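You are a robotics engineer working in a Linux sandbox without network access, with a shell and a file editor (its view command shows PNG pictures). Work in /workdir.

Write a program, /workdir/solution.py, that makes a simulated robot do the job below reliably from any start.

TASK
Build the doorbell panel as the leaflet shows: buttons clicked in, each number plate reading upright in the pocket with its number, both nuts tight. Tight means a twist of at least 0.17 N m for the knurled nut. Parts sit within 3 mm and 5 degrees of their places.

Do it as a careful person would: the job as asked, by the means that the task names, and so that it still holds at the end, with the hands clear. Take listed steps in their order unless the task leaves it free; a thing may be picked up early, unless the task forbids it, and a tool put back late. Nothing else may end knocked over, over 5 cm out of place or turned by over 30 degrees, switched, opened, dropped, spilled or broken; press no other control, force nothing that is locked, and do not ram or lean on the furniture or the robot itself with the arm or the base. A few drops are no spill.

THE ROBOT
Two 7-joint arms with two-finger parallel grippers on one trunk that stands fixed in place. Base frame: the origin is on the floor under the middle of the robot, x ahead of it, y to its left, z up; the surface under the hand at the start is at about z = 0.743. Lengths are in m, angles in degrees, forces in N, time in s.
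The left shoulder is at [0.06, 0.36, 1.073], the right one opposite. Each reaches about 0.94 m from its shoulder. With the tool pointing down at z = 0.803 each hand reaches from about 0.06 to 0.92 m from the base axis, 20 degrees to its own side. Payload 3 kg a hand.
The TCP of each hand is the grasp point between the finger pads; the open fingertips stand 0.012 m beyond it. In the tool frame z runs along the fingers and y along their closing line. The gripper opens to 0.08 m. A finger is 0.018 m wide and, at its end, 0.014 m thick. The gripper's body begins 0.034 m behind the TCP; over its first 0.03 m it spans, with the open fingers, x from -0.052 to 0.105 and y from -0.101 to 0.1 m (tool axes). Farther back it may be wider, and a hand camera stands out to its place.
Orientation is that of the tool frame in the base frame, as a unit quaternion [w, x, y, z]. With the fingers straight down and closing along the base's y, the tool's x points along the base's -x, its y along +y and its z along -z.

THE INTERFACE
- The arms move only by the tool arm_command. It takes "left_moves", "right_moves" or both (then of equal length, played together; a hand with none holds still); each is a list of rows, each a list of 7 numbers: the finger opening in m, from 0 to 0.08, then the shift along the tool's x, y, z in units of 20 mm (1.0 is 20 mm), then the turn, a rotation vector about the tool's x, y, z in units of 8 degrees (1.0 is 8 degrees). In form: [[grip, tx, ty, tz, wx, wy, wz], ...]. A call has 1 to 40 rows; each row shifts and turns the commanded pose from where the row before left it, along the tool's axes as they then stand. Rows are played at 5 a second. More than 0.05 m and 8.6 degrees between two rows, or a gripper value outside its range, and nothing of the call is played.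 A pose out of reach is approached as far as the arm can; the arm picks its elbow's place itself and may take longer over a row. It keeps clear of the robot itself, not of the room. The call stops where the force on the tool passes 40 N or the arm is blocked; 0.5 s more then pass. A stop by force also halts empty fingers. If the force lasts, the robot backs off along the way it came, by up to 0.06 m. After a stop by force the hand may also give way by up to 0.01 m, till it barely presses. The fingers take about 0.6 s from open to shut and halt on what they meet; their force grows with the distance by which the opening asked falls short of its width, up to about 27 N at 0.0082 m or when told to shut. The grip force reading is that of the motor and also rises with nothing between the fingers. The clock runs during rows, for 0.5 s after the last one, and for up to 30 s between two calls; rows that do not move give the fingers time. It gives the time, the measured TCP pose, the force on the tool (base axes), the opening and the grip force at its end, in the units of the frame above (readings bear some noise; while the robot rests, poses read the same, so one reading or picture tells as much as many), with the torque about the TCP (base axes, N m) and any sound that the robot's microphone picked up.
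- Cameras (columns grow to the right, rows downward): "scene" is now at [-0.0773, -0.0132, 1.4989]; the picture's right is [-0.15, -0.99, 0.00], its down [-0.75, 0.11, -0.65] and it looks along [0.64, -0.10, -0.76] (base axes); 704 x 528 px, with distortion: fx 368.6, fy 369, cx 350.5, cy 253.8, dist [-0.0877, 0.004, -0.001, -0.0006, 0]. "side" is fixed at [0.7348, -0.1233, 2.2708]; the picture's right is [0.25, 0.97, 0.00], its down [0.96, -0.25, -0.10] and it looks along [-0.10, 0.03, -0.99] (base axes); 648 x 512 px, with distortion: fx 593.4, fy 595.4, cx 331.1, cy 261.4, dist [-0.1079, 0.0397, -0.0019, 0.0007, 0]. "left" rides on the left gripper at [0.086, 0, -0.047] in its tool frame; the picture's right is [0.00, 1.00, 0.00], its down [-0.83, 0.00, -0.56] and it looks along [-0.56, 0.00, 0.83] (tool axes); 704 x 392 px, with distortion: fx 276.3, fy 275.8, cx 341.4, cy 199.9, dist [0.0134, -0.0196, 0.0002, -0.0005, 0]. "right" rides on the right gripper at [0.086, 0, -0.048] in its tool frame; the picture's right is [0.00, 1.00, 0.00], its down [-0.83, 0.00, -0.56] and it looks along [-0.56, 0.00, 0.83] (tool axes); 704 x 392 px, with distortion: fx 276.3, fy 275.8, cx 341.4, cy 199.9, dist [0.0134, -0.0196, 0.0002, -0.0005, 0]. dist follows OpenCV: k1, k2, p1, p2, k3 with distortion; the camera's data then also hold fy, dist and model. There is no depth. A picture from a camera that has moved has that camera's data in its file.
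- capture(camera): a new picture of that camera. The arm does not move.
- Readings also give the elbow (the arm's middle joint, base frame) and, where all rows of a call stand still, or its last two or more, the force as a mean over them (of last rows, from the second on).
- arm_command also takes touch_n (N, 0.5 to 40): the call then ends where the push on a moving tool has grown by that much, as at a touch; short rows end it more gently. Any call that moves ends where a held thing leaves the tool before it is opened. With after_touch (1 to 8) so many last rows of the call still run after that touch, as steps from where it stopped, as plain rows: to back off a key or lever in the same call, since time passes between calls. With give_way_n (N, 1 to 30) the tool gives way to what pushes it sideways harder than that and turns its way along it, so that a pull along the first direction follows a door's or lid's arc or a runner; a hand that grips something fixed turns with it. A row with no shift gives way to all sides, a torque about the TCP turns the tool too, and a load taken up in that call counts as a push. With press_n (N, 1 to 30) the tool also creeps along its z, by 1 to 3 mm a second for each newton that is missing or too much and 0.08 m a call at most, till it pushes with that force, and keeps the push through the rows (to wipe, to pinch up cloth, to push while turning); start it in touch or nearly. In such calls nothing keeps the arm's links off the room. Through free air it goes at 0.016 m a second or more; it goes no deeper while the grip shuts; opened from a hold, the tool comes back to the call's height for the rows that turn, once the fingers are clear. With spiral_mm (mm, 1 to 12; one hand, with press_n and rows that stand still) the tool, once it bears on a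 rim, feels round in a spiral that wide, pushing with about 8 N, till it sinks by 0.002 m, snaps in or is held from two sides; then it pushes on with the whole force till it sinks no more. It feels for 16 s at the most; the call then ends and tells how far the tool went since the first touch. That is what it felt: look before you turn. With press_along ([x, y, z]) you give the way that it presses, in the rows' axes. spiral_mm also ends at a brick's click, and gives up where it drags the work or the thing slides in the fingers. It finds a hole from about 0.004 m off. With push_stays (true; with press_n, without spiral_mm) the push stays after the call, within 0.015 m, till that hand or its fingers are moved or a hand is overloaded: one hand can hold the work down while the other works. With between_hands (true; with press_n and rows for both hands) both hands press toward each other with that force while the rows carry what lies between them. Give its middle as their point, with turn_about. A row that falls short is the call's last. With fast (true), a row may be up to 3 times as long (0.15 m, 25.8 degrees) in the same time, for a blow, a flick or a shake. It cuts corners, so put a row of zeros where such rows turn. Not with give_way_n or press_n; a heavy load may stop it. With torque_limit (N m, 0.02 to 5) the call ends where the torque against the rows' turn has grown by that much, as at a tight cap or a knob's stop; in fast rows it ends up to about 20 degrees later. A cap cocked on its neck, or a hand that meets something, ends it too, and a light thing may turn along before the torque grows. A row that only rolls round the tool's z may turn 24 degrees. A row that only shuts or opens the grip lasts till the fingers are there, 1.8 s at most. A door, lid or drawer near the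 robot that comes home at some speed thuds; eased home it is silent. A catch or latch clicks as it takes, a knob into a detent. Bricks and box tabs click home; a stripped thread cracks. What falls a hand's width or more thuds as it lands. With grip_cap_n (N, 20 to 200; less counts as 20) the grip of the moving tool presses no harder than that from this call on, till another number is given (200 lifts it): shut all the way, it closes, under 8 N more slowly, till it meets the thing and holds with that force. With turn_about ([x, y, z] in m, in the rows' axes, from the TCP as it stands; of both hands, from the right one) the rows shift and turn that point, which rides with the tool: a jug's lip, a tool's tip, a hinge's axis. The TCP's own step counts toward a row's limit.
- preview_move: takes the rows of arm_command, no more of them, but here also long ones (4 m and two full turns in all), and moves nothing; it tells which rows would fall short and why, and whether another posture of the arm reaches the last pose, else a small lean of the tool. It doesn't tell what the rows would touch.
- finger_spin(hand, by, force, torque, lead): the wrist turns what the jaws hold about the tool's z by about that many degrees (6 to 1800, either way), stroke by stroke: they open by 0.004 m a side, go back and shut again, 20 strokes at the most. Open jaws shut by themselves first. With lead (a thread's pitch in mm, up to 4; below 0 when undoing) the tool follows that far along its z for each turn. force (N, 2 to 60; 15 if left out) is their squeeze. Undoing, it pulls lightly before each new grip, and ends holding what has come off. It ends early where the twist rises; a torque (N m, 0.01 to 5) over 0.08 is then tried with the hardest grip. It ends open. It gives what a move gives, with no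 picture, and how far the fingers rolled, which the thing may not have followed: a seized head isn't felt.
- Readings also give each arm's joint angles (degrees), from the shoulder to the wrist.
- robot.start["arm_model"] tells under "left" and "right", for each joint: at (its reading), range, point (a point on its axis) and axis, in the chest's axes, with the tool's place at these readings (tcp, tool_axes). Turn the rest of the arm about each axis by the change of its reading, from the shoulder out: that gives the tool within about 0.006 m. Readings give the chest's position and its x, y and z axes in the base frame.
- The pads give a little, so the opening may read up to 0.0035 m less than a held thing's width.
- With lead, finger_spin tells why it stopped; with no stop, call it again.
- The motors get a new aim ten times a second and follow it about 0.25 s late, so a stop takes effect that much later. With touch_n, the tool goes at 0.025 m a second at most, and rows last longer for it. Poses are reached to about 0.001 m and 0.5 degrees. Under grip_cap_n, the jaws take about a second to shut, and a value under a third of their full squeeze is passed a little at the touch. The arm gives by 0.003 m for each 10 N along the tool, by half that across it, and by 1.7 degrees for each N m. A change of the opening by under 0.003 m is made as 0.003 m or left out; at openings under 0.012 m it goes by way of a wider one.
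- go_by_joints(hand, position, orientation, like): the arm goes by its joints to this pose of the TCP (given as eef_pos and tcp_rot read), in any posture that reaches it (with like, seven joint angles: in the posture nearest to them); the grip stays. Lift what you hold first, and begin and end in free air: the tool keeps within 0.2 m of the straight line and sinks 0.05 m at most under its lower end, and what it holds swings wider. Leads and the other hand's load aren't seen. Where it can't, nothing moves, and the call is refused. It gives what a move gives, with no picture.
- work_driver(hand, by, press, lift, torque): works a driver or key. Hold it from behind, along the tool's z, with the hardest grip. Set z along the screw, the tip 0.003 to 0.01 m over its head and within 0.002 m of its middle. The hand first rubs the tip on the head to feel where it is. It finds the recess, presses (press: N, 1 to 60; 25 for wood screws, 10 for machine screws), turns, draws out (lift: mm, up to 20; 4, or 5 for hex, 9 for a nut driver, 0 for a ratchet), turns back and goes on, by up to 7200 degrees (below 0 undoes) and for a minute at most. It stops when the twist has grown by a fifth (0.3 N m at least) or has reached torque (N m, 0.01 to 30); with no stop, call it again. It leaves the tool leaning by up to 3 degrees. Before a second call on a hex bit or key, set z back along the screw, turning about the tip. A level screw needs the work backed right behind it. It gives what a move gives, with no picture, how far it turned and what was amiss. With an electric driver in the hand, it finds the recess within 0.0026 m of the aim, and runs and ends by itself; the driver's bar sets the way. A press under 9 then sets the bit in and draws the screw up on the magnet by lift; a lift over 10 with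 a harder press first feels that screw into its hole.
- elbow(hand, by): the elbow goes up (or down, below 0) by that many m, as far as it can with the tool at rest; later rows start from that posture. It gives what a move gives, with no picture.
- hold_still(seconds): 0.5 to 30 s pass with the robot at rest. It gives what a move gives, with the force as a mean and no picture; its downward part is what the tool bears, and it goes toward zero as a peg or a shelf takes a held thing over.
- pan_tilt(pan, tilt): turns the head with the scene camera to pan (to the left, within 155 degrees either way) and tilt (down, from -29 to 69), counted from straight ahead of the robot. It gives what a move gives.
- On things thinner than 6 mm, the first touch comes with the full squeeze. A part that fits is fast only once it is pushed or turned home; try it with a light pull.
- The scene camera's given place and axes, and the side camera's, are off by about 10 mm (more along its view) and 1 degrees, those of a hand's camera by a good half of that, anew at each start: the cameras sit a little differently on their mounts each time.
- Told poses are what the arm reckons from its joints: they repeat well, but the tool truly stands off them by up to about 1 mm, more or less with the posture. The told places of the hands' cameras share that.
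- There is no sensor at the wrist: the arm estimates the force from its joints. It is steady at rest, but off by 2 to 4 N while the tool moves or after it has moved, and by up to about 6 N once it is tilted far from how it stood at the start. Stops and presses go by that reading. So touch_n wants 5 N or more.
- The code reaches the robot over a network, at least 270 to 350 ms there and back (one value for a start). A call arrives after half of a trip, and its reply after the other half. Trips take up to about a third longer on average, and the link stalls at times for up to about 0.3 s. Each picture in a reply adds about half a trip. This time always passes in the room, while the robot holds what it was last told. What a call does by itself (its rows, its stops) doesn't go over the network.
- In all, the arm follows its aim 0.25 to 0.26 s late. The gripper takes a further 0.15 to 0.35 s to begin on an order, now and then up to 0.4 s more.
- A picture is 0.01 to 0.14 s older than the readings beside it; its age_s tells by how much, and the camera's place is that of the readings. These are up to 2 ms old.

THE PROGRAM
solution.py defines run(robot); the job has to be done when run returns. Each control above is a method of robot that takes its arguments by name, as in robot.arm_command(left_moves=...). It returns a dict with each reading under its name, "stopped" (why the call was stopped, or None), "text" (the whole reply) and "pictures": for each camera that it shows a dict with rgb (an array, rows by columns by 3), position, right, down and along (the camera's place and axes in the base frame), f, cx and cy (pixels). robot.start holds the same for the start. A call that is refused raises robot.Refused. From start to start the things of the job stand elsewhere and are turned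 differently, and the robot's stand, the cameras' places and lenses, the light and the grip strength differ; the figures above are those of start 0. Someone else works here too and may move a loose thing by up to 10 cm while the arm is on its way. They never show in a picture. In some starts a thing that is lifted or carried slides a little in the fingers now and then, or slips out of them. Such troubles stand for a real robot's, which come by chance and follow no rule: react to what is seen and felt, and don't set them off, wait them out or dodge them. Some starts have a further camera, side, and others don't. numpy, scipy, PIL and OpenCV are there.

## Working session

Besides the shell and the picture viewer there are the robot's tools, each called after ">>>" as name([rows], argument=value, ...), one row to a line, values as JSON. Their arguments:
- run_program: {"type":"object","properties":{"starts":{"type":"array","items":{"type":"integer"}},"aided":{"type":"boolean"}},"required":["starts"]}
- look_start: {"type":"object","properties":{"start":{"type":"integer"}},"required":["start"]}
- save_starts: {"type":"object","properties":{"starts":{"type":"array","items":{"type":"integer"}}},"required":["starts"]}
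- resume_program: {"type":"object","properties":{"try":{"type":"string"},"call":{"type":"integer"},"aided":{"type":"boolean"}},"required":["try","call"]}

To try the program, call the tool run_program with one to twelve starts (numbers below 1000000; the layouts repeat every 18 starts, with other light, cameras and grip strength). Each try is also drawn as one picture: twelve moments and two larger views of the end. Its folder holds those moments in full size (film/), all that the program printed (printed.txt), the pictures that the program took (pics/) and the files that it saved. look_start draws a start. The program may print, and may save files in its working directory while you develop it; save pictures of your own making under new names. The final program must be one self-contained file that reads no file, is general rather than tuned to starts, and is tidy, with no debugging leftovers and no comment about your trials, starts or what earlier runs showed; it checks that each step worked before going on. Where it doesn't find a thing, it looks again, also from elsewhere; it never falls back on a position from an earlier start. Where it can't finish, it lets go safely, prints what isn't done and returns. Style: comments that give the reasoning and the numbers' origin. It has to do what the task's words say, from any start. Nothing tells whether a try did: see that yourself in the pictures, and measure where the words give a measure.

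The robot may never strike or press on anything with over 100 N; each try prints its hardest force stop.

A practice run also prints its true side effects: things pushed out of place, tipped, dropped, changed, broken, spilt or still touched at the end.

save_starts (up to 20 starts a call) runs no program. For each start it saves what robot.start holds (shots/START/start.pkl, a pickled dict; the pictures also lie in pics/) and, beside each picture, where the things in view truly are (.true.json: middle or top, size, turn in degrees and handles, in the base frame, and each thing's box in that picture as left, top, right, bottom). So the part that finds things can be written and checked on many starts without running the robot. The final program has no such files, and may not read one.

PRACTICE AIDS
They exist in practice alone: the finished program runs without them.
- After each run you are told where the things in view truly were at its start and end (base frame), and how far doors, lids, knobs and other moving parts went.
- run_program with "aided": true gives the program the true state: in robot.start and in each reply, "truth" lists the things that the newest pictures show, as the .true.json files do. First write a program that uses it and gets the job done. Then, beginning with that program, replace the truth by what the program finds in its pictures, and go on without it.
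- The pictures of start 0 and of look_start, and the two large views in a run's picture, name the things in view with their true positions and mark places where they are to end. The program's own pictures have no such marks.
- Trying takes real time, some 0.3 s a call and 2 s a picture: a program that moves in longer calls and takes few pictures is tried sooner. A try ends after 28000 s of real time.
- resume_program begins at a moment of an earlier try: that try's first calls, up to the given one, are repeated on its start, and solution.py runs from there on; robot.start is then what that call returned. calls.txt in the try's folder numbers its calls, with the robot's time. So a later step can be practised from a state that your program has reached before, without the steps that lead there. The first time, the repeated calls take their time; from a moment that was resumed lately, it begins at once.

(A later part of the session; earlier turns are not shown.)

```bash
cd /workdir && cat dev/logger.py && cat src/60_job.py
```

```text
# ---------------- development harness ----------------
import pickle as _pickle, time as _time, traceback as _tb, sys as _sys
class Logged:
    def __init__(s, robot):
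        s._r = robot; s.start = robot.start; s.Refused = robot.Refused; s.n = 0; s.t = 0
        s._f = open('log.pkl', 'wb'); _pickle.dump(('start', {}, robot.start), s._f); s._f.flush()
    def __getattr__(s, name):
        def f(**k):
            try:
                o = getattr(s._r, name)(**k)
            except s._r.Refused as e:
                _pickle.dump((name, k, 'REFUSED ' + str(e)), s._f); s._f.flush(); log('REFUSED', name, e); raise
            s.n += 1; s.t = o.get('time_s', s.t)
            c = dict(o)
            if c.get('pictures'):
                c['pictures'] = {n: dict(p, rgb=cv2.imencode('.png', np.asarray(p['rgb'], np.uint8))[1].tobytes()) for n, p in o['pictures'].items()}
            _pickle.dump((name, k, c), s._f); s._f.flush()
            if name not in ('capture', 'preview_move'):
                side = k.get('hand') or ('left' if 'left_moves' in k else 'right')
                opts = {a: (len(b) if a.endswith('moves') else b) for a, b in k.items() if a not in ('position', 'orientation', 'like')}
                if side + '_eef_pos' in o:
                    log('   ', name, opts, o[side + '_eef_pos'], 'F', o[side + '_force'], 'gap', o[side + '_finger_gap'], o[side + '_grasp_force'], 'q', np.round(o[side + '_joint angles']).astype(int).tolist(), '|', {a: str(b)[:150] for a, b in o.items() if (a not in s.start or (a == 'stopped' and b and name != 'arm_command')) and 'mean force' not in a and 'joints allow' not in a and a != 'stops so far'} or '')
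            return o
        return f
_LOG = None; _ROBOT = None
def log(*a):
    global _LOG
    if _LOG is None: _LOG = open('trace.txt', 'w')
    with np.printoptions(precision=4, suppress=True, linewidth=200):
        _LOG.write('[%d %.0fs] ' % (_ROBOT.n, _ROBOT.t) + ' '.join(map(str, a)) + '\n'); _LOG.flush()
_inner_run = run
def run(robot):
    global _ROBOT
    _ROBOT = Logged(robot); t0 = _time.time(); c0 = _time.process_time()
    try:
        _inner_run(_ROBOT)
    except Exception:
        log(_tb.format_exc()); print(_tb.format_exc()[-600:])
    print('real %.0f cpu %.0f sim %.0f calls %d' % (_time.time() - t0, _time.process_time() - c0, _ROBOT.t, _ROBOT.n))
def keep(tag, part, views, held=None):
    with open('keep.pkl', 'ab') as f:
        _pickle.dump(dict(tag=tag, n=_ROBOT.n, name=part.shape.name, frame=part.frame, held=held,
                          views=[dict(n=v.n, camera=v.camera, tool=v.tool, gap=v.gap, cast=v.cast) for v in views]), f)
_look = Arm.look
def _numbered_look(arm):
    v = _look(arm); v.n = _ROBOT.n; return v
Arm.look = _numbered_look
def checkpoint(job, done):
    parts = lambda ps: [(p.shape.name, p.frame, p.troubles) for p in ps]
    arms = [job.arms[0], job.arms[0].other]
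    state = dict(done=done, n=_ROBOT.n, loose=parts(job.inventory.loose), fitted=parts(job.inventory.fitted), leaflet=job.room.leaflet, panel=job.inventory.panel, pusher=job.pusher and job.pusher.side,
                 start=job.first_start if hasattr(job, 'first_start') else None,
                 arms=[dict(side=a.side, seed=a.calibration.seed, values=a.calibration.values, panel=a.panel, cast=a.calibration.cast, rest=a.rest, ready=a.ready, grip=a.grip, reading=a.reading, commanded=a.commanded) for a in arms])
    for a in state['arms']: a['reading'] = {k: v for k, v in a['reading'].items() if k != 'pictures'}
    _pickle.dump(state, open('state_%d.pkl' % done, 'wb')); log('=== STEP', done, STEPS[done][0].name if done < len(STEPS) else 'end')
def resume(job):
    """With /workdir/tmp/resume.txt ('run step') and a robot time above zero, restores that checkpoint."""
    if _ROBOT.start.get('time_s', 1) == 0: return None
    folder, done = open('/workdir/tmp/resume.txt').read().split()
    state = _pickle.load(open('/workdir/runs/%s/state_%s.pkl' % (folder, done), 'rb'))
    job.first_start = _ROBOT.start = state['start'] or _pickle.load(open('/workdir/runs/%s/log.pkl' % folder, 'rb'))[2]
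    shapes = {s.name: s for s in KIT}; arms = []
    for a in state['arms']:
        arm = Arm(_ROBOT, a['side'], job.room, a['seed']); c = arm.calibration; c.values, c.panel, c.cast = a['values'], a['panel'], a['cast']
        arm.rest, arm.ready, arm.grip, arm.reading, arm.commanded = a['rest'], a['ready'], a['grip'], a['reading'], a['commanded']; arms.append(arm)
    arms[0].other, arms[1].other = arms[1], arms[0]; job.arms = [a for a in arms if a.ready]
    job.room.leaflet, job.room.margin = state['leaflet'], 15 * MM
    job.inventory.loose, job.inventory.fitted = ([Part(shapes[n], f) for n, f, _ in state[k]] for k in ('loose', 'fitted'))
    job.inventory.panel = state.get('panel', np.eye(4)); job.pusher = {a.side: a for a in arms}.get(state.get('pusher', arms[0].side))
    return state['done']
import os as _os, json as _json
_CHAOS = _json.load(open('/workdir/tmp/chaos.json')) if _os.path.exists('/workdir/tmp/chaos.json') else {}
_DICE = np.random.default_rng(int(''.join(c for c in _os.getcwd() if c.isdigit()) or 0)); _TESTED = set()
def chaos(job, arm, move):
    """Practice only: lets go of a part over the panel, to test the recovery."""
    part = arm.part; kind = part.shape.name.split()[0]; step = len(job.inventory.fitted), part.shape.name
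    if step in _TESTED or not move.direct: return
    _TESTED.add(step)
    if _DICE.random() >= _CHAOS.get(kind, 0): return
    spot = np.r_[_DICE.uniform(-1, 1, 2) * (0.13, 0.075), 0]
    if kind == 'button' and arm.side == 'left' and _DICE.random() < 0.3: spot += [p for p in job.inventory.loose if p.shape is FACE_PLATE][0].place * [1, 1, 0]
    if kind == 'face': spot = part.place * [1, 1, 0] * _DICE.uniform(*_CHAOS.get('share', (0.1, 0.9)))
    goal = pose(spot - part.place * [1, 1, 0]) @ arm.aimed; goal = shift(z=CRUISE - arm.lowest(goal)) @ goal
    try: arm.travel(goal)
    except Trouble: 
        if arm.part: return
        raise
    log('CHAOS', part.shape.name, spot); arm.part = None; arm.set_grip(arm.read("finger_gap") + 8 * MM)
    raise Trouble(f"the {part.shape.name} was let go")
if _CHAOS:
    _fit = Job.fit
    def _going_on(job, shape, seat):
        if shape is PLATES[3] and _DICE.random() < _CHAOS.get('pop', 0): log('CHAOS pop'); job.arms[0].sounds.append('pop')
        try: _fit(job, shape, seat)
        except Trouble as t:
            log('CHAOS gave up', t); print('gave up', t)
            if shape is FACE_PLATE: raise
    Job.fit = _going_on
    STEPS = STEPS[:_CHAOS.get('steps', 20)]
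def final_look(job):
    if job.arms and not any(a.part for a in job.arms):
        arm = job.arms[0]; views = [job.look_at(arm, (0, 0, 0), 0.2, 0, p, r) for p, r in ((15, 0), (-15, 0))]
        keep('final', Part(FACE_PLATE, np.eye(4)), list(filter(None, views)))
def culprit(arm, joints, reached=None):
    if reached is not None and not reached.all(): return 'unreached at %d/%d %s' % (np.argmin(reached), len(reached), joints[np.argmin(reached)].round())
    c, r = arm.spheres(joints); o, sz = arm.other.spheres(arm.other.read('joint angles')); large = sz > .02
    opts = {'other': (length(c[:, :, None] - o[large]) - sz[large] - .06).min(2) - r, 'room': arm.room.clearance(c) - r + 1e-6}
    for i, (lo, hi) in enumerate(FURNITURE): opts['box%d' % i] = box_distance(c, lo, hi) - r
    k = min(opts, key=lambda k: opts[k].min()); i, j = np.unravel_index(np.argmin(opts[k]), opts[k].shape)
    return '%s %.3f row %d/%d sphere %d at %s' % (k, opts[k].min(), i, len(joints), j, c[i, j].round(2))
# ======================================================================================
# The job
# ======================================================================================

def seat_at(shape, place, floor=FLOOR):
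    return pose([*place, floor + shape.height / 2])


FACE_TOP = 2.5 * MM
# In the leaflet's order: the kind of part, and its pose once it is fitted.
STEPS = ([(SPEAKER, seat_at(SPEAKER, SPEAKER_WELL))]
         + [(BUTTON, seat_at(BUTTON, socket)) for socket in SOCKETS]
         + [(plate, seat_at(plate, pocket)) for plate, pocket in zip(PLATES, POCKETS)]
         + [(FACE_PLATE, seat_at(FACE_PLATE, (0, 0), 0))]
         + [(NUT, seat_at(NUT, stud, FACE_TOP)) for stud in STUDS])

# The looks at the panel: target, distance, yaw, pitch, roll. All five vary, so that an error
# in the camera's mount can't pass for one in the panel's place.
AMID_DIGITS = 25 * MM * X
PANEL_LOOKS = [(AMID_DIGITS, 0.24, 0, 20, 0), (AMID_DIGITS, 0.17, 0, 15, 0)]
CALIBRATION_LOOKS = PANEL_LOOKS + [
    (AMID_DIGITS, 0.17, -45, 5, 20), (AMID_DIGITS, 0.14, -90, 10, 0), (AMID_DIGITS, 0.20, -90, 35, 0),
    (AMID_DIGITS, 0.17, 0, 40, -20), (AMID_DIGITS, 0.17, 45, 5, -20), (AMID_DIGITS, 0.14, 90, 10, 0),
    (AMID_DIGITS, 0.20, 90, 35, 0), (-0.16 * X, 0.20, 0, 15, 0), (AMID_DIGITS, 0.13, 0, 10, 0),
    (0.20 * X, 0.20, 0, 15, 0)]
# For an arm that stands far off: with the camera on the hand's far side, it still looks down.
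FAR_LOOKS = [(AMID_DIGITS, distance, side * yaw, pitch, 0) for side in (1, -1)
             for distance, yaw, pitch in ((0.15, 120, 20), (0.2, 140, 30), (0.17, 170, 40))]
SURVEY = np.array([(side * x, way * y + 0.02, MAT_Z) for side in (1, -1)
                   for x, way in ((0.25, 1), (0.45, -1)) for y in (-0.15, 0, 0.15)])
HUNT = np.array([(x, y, MAT_Z) for x in np.arange(-0.45, 0.46, 0.18) for y in (-0.14, 0.01, 0.16)])
FEEL_SPEED = 0.012  # m/s: the arm stops 0.25 s late, which then adds under 10 N
CLICK_FORCES = 15, 24, 32  # push fits take 5 to about 25 N
CLICK_TRAVEL = 1.7 * MM  # a button rests this far from its seat till it clicks
THREAD_START = 7 * MM  # a nut slides down its stud till it is this far from its seat
TIGHT = 0.17 + 0.10  # N m: what is asked, and what the torque reading is off by
CLOCKWISE = [0, 0, 0, 0, 0, 0.5]  # a row of 4 degrees


def jiggle():
    """Rows that go twice round the 1.2 mm of play on the studs, with some yaw, and end where they began."""
    phase = np.linspace(0, 4 * np.pi, 17)
    way = np.c_[np.cos(phase), np.sin(phase), np.zeros((17, 3)), np.sin(1.5 * phase)] * np.sin(phase / 4)[:, None]
    return np.diff(way * np.repeat([2.2 / 20, 0.7 / 8], 3), axis=0)


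class Job:
    def __init__(self, robot):
        self.robot, self.room = robot, Room()
        self.inventory = Inventory(self.room)
        self.arms = []  # those that are calibrated
        self.troubles = 0  # in the present step
        self.visits = np.zeros(len(HUNT), int)  # to each place since the last grasp, so that a hunt gets on
        self.pusher = None  # the arm that may have shifted the panel since it was last measured

    # ---- Getting to know the bench ----

    def find_panel(self):
        """The panel's rough pose in the base frame."""
        ahead = shift(0.45, 0, PANEL_HEIGHT_GUESS) @ turn(Z, -90)
        pictures = self.robot.start["pictures"]
        for pan in (0, 35, -35, None):
            score, panel = max((match_panel(View(picture), ahead, 0.95, np.arange(-90, 91, 6), 5 * MM)
                                for picture in pictures.values()), key=lambda match: match[0])
            log('panel', score) #dev
            if score > 0.47:
                return panel
            if pan is not None:
                self.robot.pan_tilt(pan=pan, tilt=50)
                pictures = self.robot.capture(camera="scene")["pictures"]
        raise Trouble("the back panel is nowhere to be seen")

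    def calibrate(self, arm):
        """Tells whether the arm got enough looks at the panel to work with."""
        if any(arm.viewpoint(*look) is None for look in PANEL_LOOKS):
            return False
        for number, look in enumerate(CALIBRATION_LOOKS + FAR_LOOKS):
            if number >= len(CALIBRATION_LOOKS) and len(arm.calibration.sightings) >= 8:
                break
            view = self.look_at(arm, *look)
            if view and arm.calibration.add(view):
                self.room.margin = 15 * MM
        log('calibrated', arm.side, len(arm.calibration.sightings), arm.calibration.values * 1000) #dev
        return len(arm.calibration.sightings) >= 5

    def set_up(self):
        panel = self.find_panel()
        arms = sorted((Arm(self.robot, side, self.room, panel) for side in ("left", "right")),
                      key=lambda arm: length(arm.shoulder))
        arms[0].other, arms[1].other = arms[1], arms[0]
        for arm in arms:
            arm.draw_in()
        for arm in arms:
            arm.calibration = Calibration(arms[0].panel)
            for each in arms:
                each.choose_rest()
            arm.ready = self.calibrate(arm)
            if arm.ready:
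                self.arms.append(arm)
                if self.room.leaflet is None:
                    views = [self.look_at(arm, (x, 0.17, 0), 0.3, 0, -10) for x in (-0.08, 0.08)]
                    self.room.leaflet = find_leaflet(views) if all(views) else None
                    log('leaflet', self.room.leaflet is not None and self.room.leaflet[:2, [3, 0]].T.ravel()) #dev
            arm.calibration.sightings = []
        if not self.arms:
            raise Trouble("neither arm gets a good look at the panel")
        self.inventory.search(self.survey(SURVEY if self.arms[-1].side == "right" else np.roll(SURVEY, 6, 0)), BENCH)

    @staticmethod
    def look_at(arm, target, *how):
        """A picture of the target, or None if the arm can't get a view of it."""
        goal = arm.viewpoint(target, *how)
        if goal is None:
            return None
        arm.grip = OPEN
        try:
            arm.travel(goal)
        except Trouble as trouble:
            log('look_at', trouble) #dev
            return None
        return arm.look()

    def nearest_first(self, place):
        return sorted(self.arms, key=lambda arm: length(arm.shoulder - place))

    def survey(self, targets, yaw=0):
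        views = []
        for target in targets:
            arm = self.nearest_first(target)[0]
            views.append(self.look_at(arm, target, 0.25, yaw, 20))
        return list(filter(None, views))

    def hunt(self, shape, near, rounds):
        """Looks for lost parts: around a place first, then everywhere, then from other sides."""
        for _ in range(rounds):
            if not self.inventory.missing(shape):
                return
            due = np.argsort(length(HUNT - near) + 2 * self.visits)[:3]
            views = self.survey(HUNT[due], (0, 50, -50)[self.visits.min() % 3])
            self.visits[due] += 1
            keep('hunt', Part(shape, pose(near)), views) #dev
            self.inventory.search(views, [HUNT[due].min(0)[:2] - 0.15, HUNT[due].max(0)[:2] + 0.15])
            # What isn't at one of the six nearest places may have fallen on the panel.
            if self.inventory.missing(shape) and shape in BLEND_IN and self.visits.sum() % len(HUNT) == 6:
                lost = Part(shape, np.eye(4))
                if self.spot_on_panel(self.arms[0], lost):
< truncated lines 259-346 >
...rt.frame)
        arm.set_grip(0)
        # The pads give by up to 3.5 mm. For a move across the mat, any hold on the part will do.
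        gap, width = arm.read("finger_gap"), shape.sides[0][1] * MM
        if gap < EMPTY_GAP or ((move.direct or part.camouflaged) and not -6 * MM < gap - width < 4 * MM):
            arm.set_grip(move.opening)
            raise Trouble(f"the fingers didn't close on the {shape.name}")
        self.inventory.loose.remove(part)
        arm.part = part
        arm.rise(0.02)
        chaos(self, arm, move) #dev

    # ---- Letting go of it ----

    @staticmethod
    def release(arm, spare):
        arm.part = None
        arm.set_grip(arm.read("finger_gap") + spare)

    def set_down(self, arm):
        part = arm.part
        goal = set_down_pose(arm, self.inventory, part, part.held)[0]
        if goal is None:
            raise Trouble(f"there is no place to set the {part.shape.name} down")
        log('set down', goal[:3, 3], 'heading %.0f tilt %.0f' % (heading(goal), angle_between((goal @ part.held)[:3, 2], Z))) #dev
        arm.travel(shift(z=0.015) @ goal, goal)
        arm.glide(goal, touch_n=TOUCH + 2)
        keep('down', part, [arm.look()], part.held) #dev
        self.release(arm, 14 * MM)
        self.inventory.loose.append(part)
        part.carries, part.failed_grasps = part.carries + 1, []
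        arm.rise(0.03)

    @staticmethod
    def measure_slip(arm):
        """Finds by a picture how far the held part has slid down or tilted in the fingers."""
        part, slips, views = arm.part, np.arange(-4, 10.1, 0.5) * MM, [arm.look()]
        slip = slips[np.argmax(likeness(part.shape, shift(z=-slips) @ part.frame, views))]
        frame = shift(z=-slip) @ part.frame
        if part.shape is FACE_PLATE:
            frame = refine(FACE_PLATE, frame, views, ANY_WAY, (8, 6, 4, 2.5, 1.5))
        log('SLIP', slip * 1000, difference(part.frame, frame) * [1000, 1000, 1000, 57, 57, 57]); keep('hover', part, views, part.held) #dev
        distance, angle = apart(part.frame, frame)
        if distance > 1.6 * MM or angle > 0.5:
            part.held = inverse(arm.tool) @ frame

    def insert(self, arm, seat):
        """Lowers the held part into its seat, feeling for the opening if it meets the rim."""
        part, shape = arm.part, arm.part.shape
        goal = seat @ inverse(part.held)
        # Heights over the seat: of the first contact, and of where its own weight takes the part.
        entry = {FACE_PLATE: STUD_TOP, NUT: STUD_TOP - FACE_TOP}.get(shape, -FLOOR)
        stop = {BUTTON: CLICK_TRAVEL, NUT: THREAD_START}.get(shape, 0)

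        def tool_at(height):
            return shift(z=height) @ seat @ inverse(part.held)

        def above(height):
            return part.place[2] - seat[2, 3] > height

        def lower(force):
            arm.glide(tool_at(entry + 0.01))
            arm.glide(tool_at(stop - 3 * MM), FEEL_SPEED, touch_n=force)
            log('inserted', shape.name, 'short %.1f' % ((part.place[2] - seat[2, 3] - stop) * 1000), difference(goal, arm.tool)[:2] * 1000) #dev

        arm.travel(tool_at(entry + 0.025), goal)
        if shape is FACE_PLATE:
            self.measure_slip(arm)
        lower(FIRM_TOUCH if shape is FACE_PLATE else TOUCH)
        if above(stop + 2.5 * MM):
            arm.glide(tool_at(entry + 0.012))
            self.measure_slip(arm)
            lower(FIRM_TOUCH)
        for width in (1.5, 3.5, 1.5, 3.5):
            if above(stop + 2.5 * MM):
                self.pusher, down = arm, (-arm.tool[2, :3]).tolist()
                if above(entry - 4 * MM):
                    arm.send(np.zeros((3, 6)), press_n=FIRM_TOUCH, press_along=down, spiral_mm=width)
                else:  # on the studs, but caught on a number plate that sits to one side of its pocket
                    arm.send(jiggle(), press_n=TOUCH + 2, press_along=down)
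                    width = 0 #dev
                log('spiral', width, 'short %.1f' % ((part.place[2] - seat[2, 3] - stop) * 1000), difference(goal, arm.tool)[:2] * 1000) #dev
        if above(stop + 2.5 * MM):
            keep('stuck', part, [arm.look()], part.held) #dev
            raise Trouble(f"the {shape.name} doesn't go into its place")

    # ---- Making sure that it sits ----

    @staticmethod
    def feel_top(arm, top, force, opening=0.0):
        """Pushes on a top with the fingertips. Returns how much higher than expected it is."""
        goal = pose(top, arm.aimed[:3, :3]) @ shift(z=-TIP)
        goal = shift(z=FINGER_HALF_WIDTH * abs(goal[2, 0])) @ goal  # leaning fingers touch with an edge
        if arm.grip != opening:
            arm.rise(goal[2, 3] + 0.01 - arm.aimed[2, 3])
            arm.set_grip(opening)
            arm.glide(shift(z=9 * MM) @ goal)
        # The arm gives by 0.3 mm for each newton.
        arm.glide(shift(z=-3 * MM - 0.35 * MM * force) @ goal, FEEL_SPEED, touch_n=force)
        log('top', force, difference(goal, arm.tool)[:3] * 1000, arm.reading.get("heard")) #dev
        return arm.tool[2, 3] - goal[2, 3]

    def press_home(self, arm, part, seat):
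        """Tells whether the part's top ends at the right height."""
        shape = part.shape
        top = placed(seat, [[*shape.handle[:2], shape.height / 2]])[0]
        proud = self.feel_top(arm, top, TOUCH)
        if proud > 2 * MM:
            proud = self.feel_top(arm, top, FIRM_TOUCH)
        for force in CLICK_FORCES:
            if shape is BUTTON and -2.5 * MM < proud < 4 * MM and arm.sounds[-1:] != ["snap"]:
                proud = self.feel_top(arm, top, force)
        if shape is BUTTON:
            return arm.sounds[-1:] == ["snap"] or -2.5 * MM < proud < MM
        return -2.5 * MM < proud < 2 * MM

    def press_buttons_again(self):
        """A pop tells that a button has been pulled out of its click, but not which one."""
        for part in self.inventory.fitted:
            arm = self.nearest_first(part.place)[0]
            poke = inverse(aim((TIP + BUTTON.height / 2) * Z))
            goal = seat_pose(arm, self.inventory, part, poke, part.frame, True) if part.shape is BUTTON else None
            if goal is not None:
                arm.grip, arm.sounds = 0.0, []
                arm.travel(shift(z=0.015) @ goal, goal)
                if not self.press_home(arm, part, part.frame):
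                    print("Not done: a button may have come loose again.")
                arm.rise(0.02)

    @staticmethod
    def twist_fast(arm):
        """Turns the squeezed nut on in short steps. Tells whether it stands while the pads slip."""
        # They then ride up on its ribs, which parts the jaws by 0.8 mm. The turn has to end there:
        # on their way down the ribs' far side they would urge the nut back.
        gaps = [arm.read("finger_gap")]
        for _ in range(8):
            arm.send([CLOCKWISE] * 2)
            gaps.append(arm.read("finger_gap"))
            if gaps[-1] - min(gaps) > 0.35 * MM:
                return True
        return False

    def tighten(self, arm, part, seat):
        """Spins the nut down its stud. Tells whether it ends on the face plate."""
        # It went on where the stud truly is, give or take the play of its hole.
        aside = (part.place - seat[:3, 3]) * [1, 1, 0]
        middle = seat[:3, 3] + aside - unit(aside) * min(length(aside) / 2, 0.5 * MM)
        stud = inverse(self.inventory.panel) @ seat
        facing = arm.easy_heading(middle) + 45  # which leaves the wrist room to turn clockwise
        proud, idle = THREAD_START, 0

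        def straddle():
            arm.go(aim(middle + (TIP + 0.023) * Z, facing), aim(middle + TIP * Z, facing))
            arm.set_grip(34 * MM)
            # The fingertips have to pass over the number plates, whose tops are level with the seated nut's middle.
            # In one spin the hand follows the thread down by up to 3 mm, and may stray by 2 mm more.
            arm.glide(aim(middle + (TIP + 3 * MM + 0.65 * max(proud, 0)) * Z, facing), touch_n=FIRM_TOUCH)

        while idle < 3:
            straddle()
            stops = [arm.call("finger_spin", hand=arm.side, by=1800, lead=1.0, torque=TIGHT)]
            arm.grip = float(arm.read("finger_gap"))
            log('spun', (arm.tool[:3, 3] - seat[:3, 3]) * 1000) #dev
            if length(arm.tool[:2, 3] - middle[:2]) > 2.5 * MM:  # it may have dragged the panel along
                self.track_panel(arm)
                middle = (self.inventory.panel @ stud)[:3, 3]
            arm.go(aim(middle + (TIP + 0.023) * Z, facing), aim(middle + TIP * Z, facing))
            # The fingers stay apart for the stud's end.
            before, proud = proud, self.feel_top(arm, middle + NUT.height / 2 * Z, TOUCH + 2, 13 * MM)
            idle += proud > before - MM
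            if abs(proud) < 2 * MM:
                straddle()
                arm.set_grip(0)
                stops.append(arm.send([CLOCKWISE] * 20, torque_limit=TIGHT))
                log('TWIST', stops[-1], heading(arm.tool) - facing) #dev
                stands = self.twist_fast(arm)
                log('STANDS', stands, heading(arm.tool) - facing) #dev
                arm.set_grip(34 * MM)
                if stands and "torque" in str(stops):
                    return True
        if abs(proud) < 2 * MM:
            print("A nut is as tight as the fingers get it; the wrist didn't confirm the torque.")
        return abs(proud) < 2 * MM

    def secure(self, arm, seat):
        """Lets go of the inserted part and brings it home. If that fails, it is taken out again."""
        part, grasp, on_panel = arm.part, arm.aimed, inverse(self.inventory.panel) @ seat
        for _ in range(3):
            self.release(arm, RELEASE)
            opening = arm.grip
            home = (self.tighten if part.shape is NUT else self.press_home)(arm, part, seat)
            arm.rise(0.02)
            if home:
                break
            self.pusher, arm.grip = arm, opening
            arm.go(shift(z=0.025) @ grasp, grasp)
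            arm.glide(grasp, touch_n=FIRM_TOUCH)
            arm.set_grip(0)
            arm.part = part
            if not arm.rise(0.015, touch_n=TOUCH):  # if it is fast already, it takes 11 N to lift the panel with it
                raise Trouble(f"the {part.shape.name} doesn't sit in its place")
            arm.glide(grasp, touch_n=2 * FIRM_TOUCH)
        else:
            print(f"Not done: the {part.shape.name} is fast, but short of its seat.")
            self.release(arm, RELEASE)
            arm.rise(0.03)
        self.inventory.fitted.append(Part(part.shape, self.inventory.panel @ on_panel))

    # ---- One step of the leaflet ----

    def bring(self, part, seat):
        """Carries the part once. Tells whether it is fitted now."""
        arms = self.nearest_first(part.place)
        if part.camouflaged:  # it is measured better on the mat
            seat = None
        for _ in range(2):  # at the end of one arm's reach, the closer look may show that it takes the other
            planned = self.choose_move(arms, part, seat)
            arm = planned.arm if planned else arms[0]
            self.inspect(arm, part)
            move = self.choose_move([arm], part, seat)
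            if (move and move.direct) or not (planned and planned.direct):
                break
        log('PLAN', part.shape.name, arm.side, move and ('direct' if move.direct else 'stage', round(heading(move.grasp)), round(angle_between(move.grasp[:3, 2], -Z)), round(move.opening, 4))) #dev
        if not move:
            gaps = {other: other.distance(placed(part.frame, part.shape.hull)).min()
                    for other in self.inventory.loose if other is not part}
            if seat is not None and not planned and min(gaps.values(), default=1) < 0.04:
                self.bring(min(gaps, key=lambda other: gaps[other] + 0.01 * RANDOM.random()), None)
            raise Trouble(f"there is no way to grasp the {part.shape.name}")
        self.pick(part, move)
        if move.direct:
            self.insert(arm, move.seat)
            self.secure(arm, seat)
        else:
            self.set_down(arm)
        return move.direct

    def fit(self, shape, seat):
        def at_hand():
            return [part for part in self.inventory.loose if part.shape is shape]

        part, self.troubles = Part(shape, np.eye(4)), 0
        if shape in (PLATES[0], FACE_PLATE):  # eight parts pressed home make the panel creep by up to 1 mm
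            self.pusher = self.pusher or self.arms[0]
        for _ in range(24):
            try:
                for arm in self.arms:
                    if arm.part:
                        self.set_down(arm)
                if self.pusher:
                    self.track_panel(self.pusher)
                if any("pop" in arm.sounds for arm in self.arms):
                    self.press_buttons_again()
                for arm in self.arms:
                    arm.sounds = []
                self.hunt(shape, part.place, 18 if not at_hand() else 2 if self.troubles else 0)
                if not at_hand():
                    break
                part = min(at_hand(), key=lambda part: part.troubles // 2 + length(part.place[:2] - STAGE))
                if self.bring(part, self.inventory.panel @ seat):
                    return
            except Trouble as trouble:
                log('TROUBLE', trouble) #dev
                part.troubles, self.troubles = part.troubles + 1, self.troubles + 1
                if self.troubles > 12:
                    raise
                print(f"Trying again: {trouble}.")
                for arm in self.arms:
                    if not arm.part and arm.lowest(arm.tool) < CRUISE - 0.02:
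                        arm.rise(0.03)
        reason = "can't be brought to its place" if at_hand() else "is nowhere to be seen"
        raise Trouble(f"the {shape.name} {reason}")

    def finish(self):
        """Puts down what a hand still holds, and draws both hands back."""
        for arm in self.arms:
            try:
                if arm.part:
                    arm.glide(lowered(arm.part.shape, arm.part.frame) @ inverse(arm.part.held), touch_n=FIRM_TOUCH)
                    self.release(arm, RELEASE)
                arm.park()
            except Trouble as trouble:
                print(f"The {arm.side} hand stays over the bench: {trouble}.")
                arm.rise(max(0.0, CRUISE - arm.lowest(arm.tool)), touch_n=FIRM_TOUCH)


def run(robot):
    job, done = Job(robot), 0
    try:
        resumed = resume(job) #dev
        if resumed is not None: done, job.set_up = resumed, lambda: None #dev
        job.set_up()
        for shape, seat in STEPS[done:]:
            checkpoint(job, done) #dev
            job.fit(shape, seat)
            done += 1
    except (Trouble, robot.Refused) as trouble:
        print(f"Stopped: {trouble}. Not fitted: {', '.join(shape.name for shape, _ in STEPS[done:])}.")
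    final_look(job) #dev
    job.finish()
```

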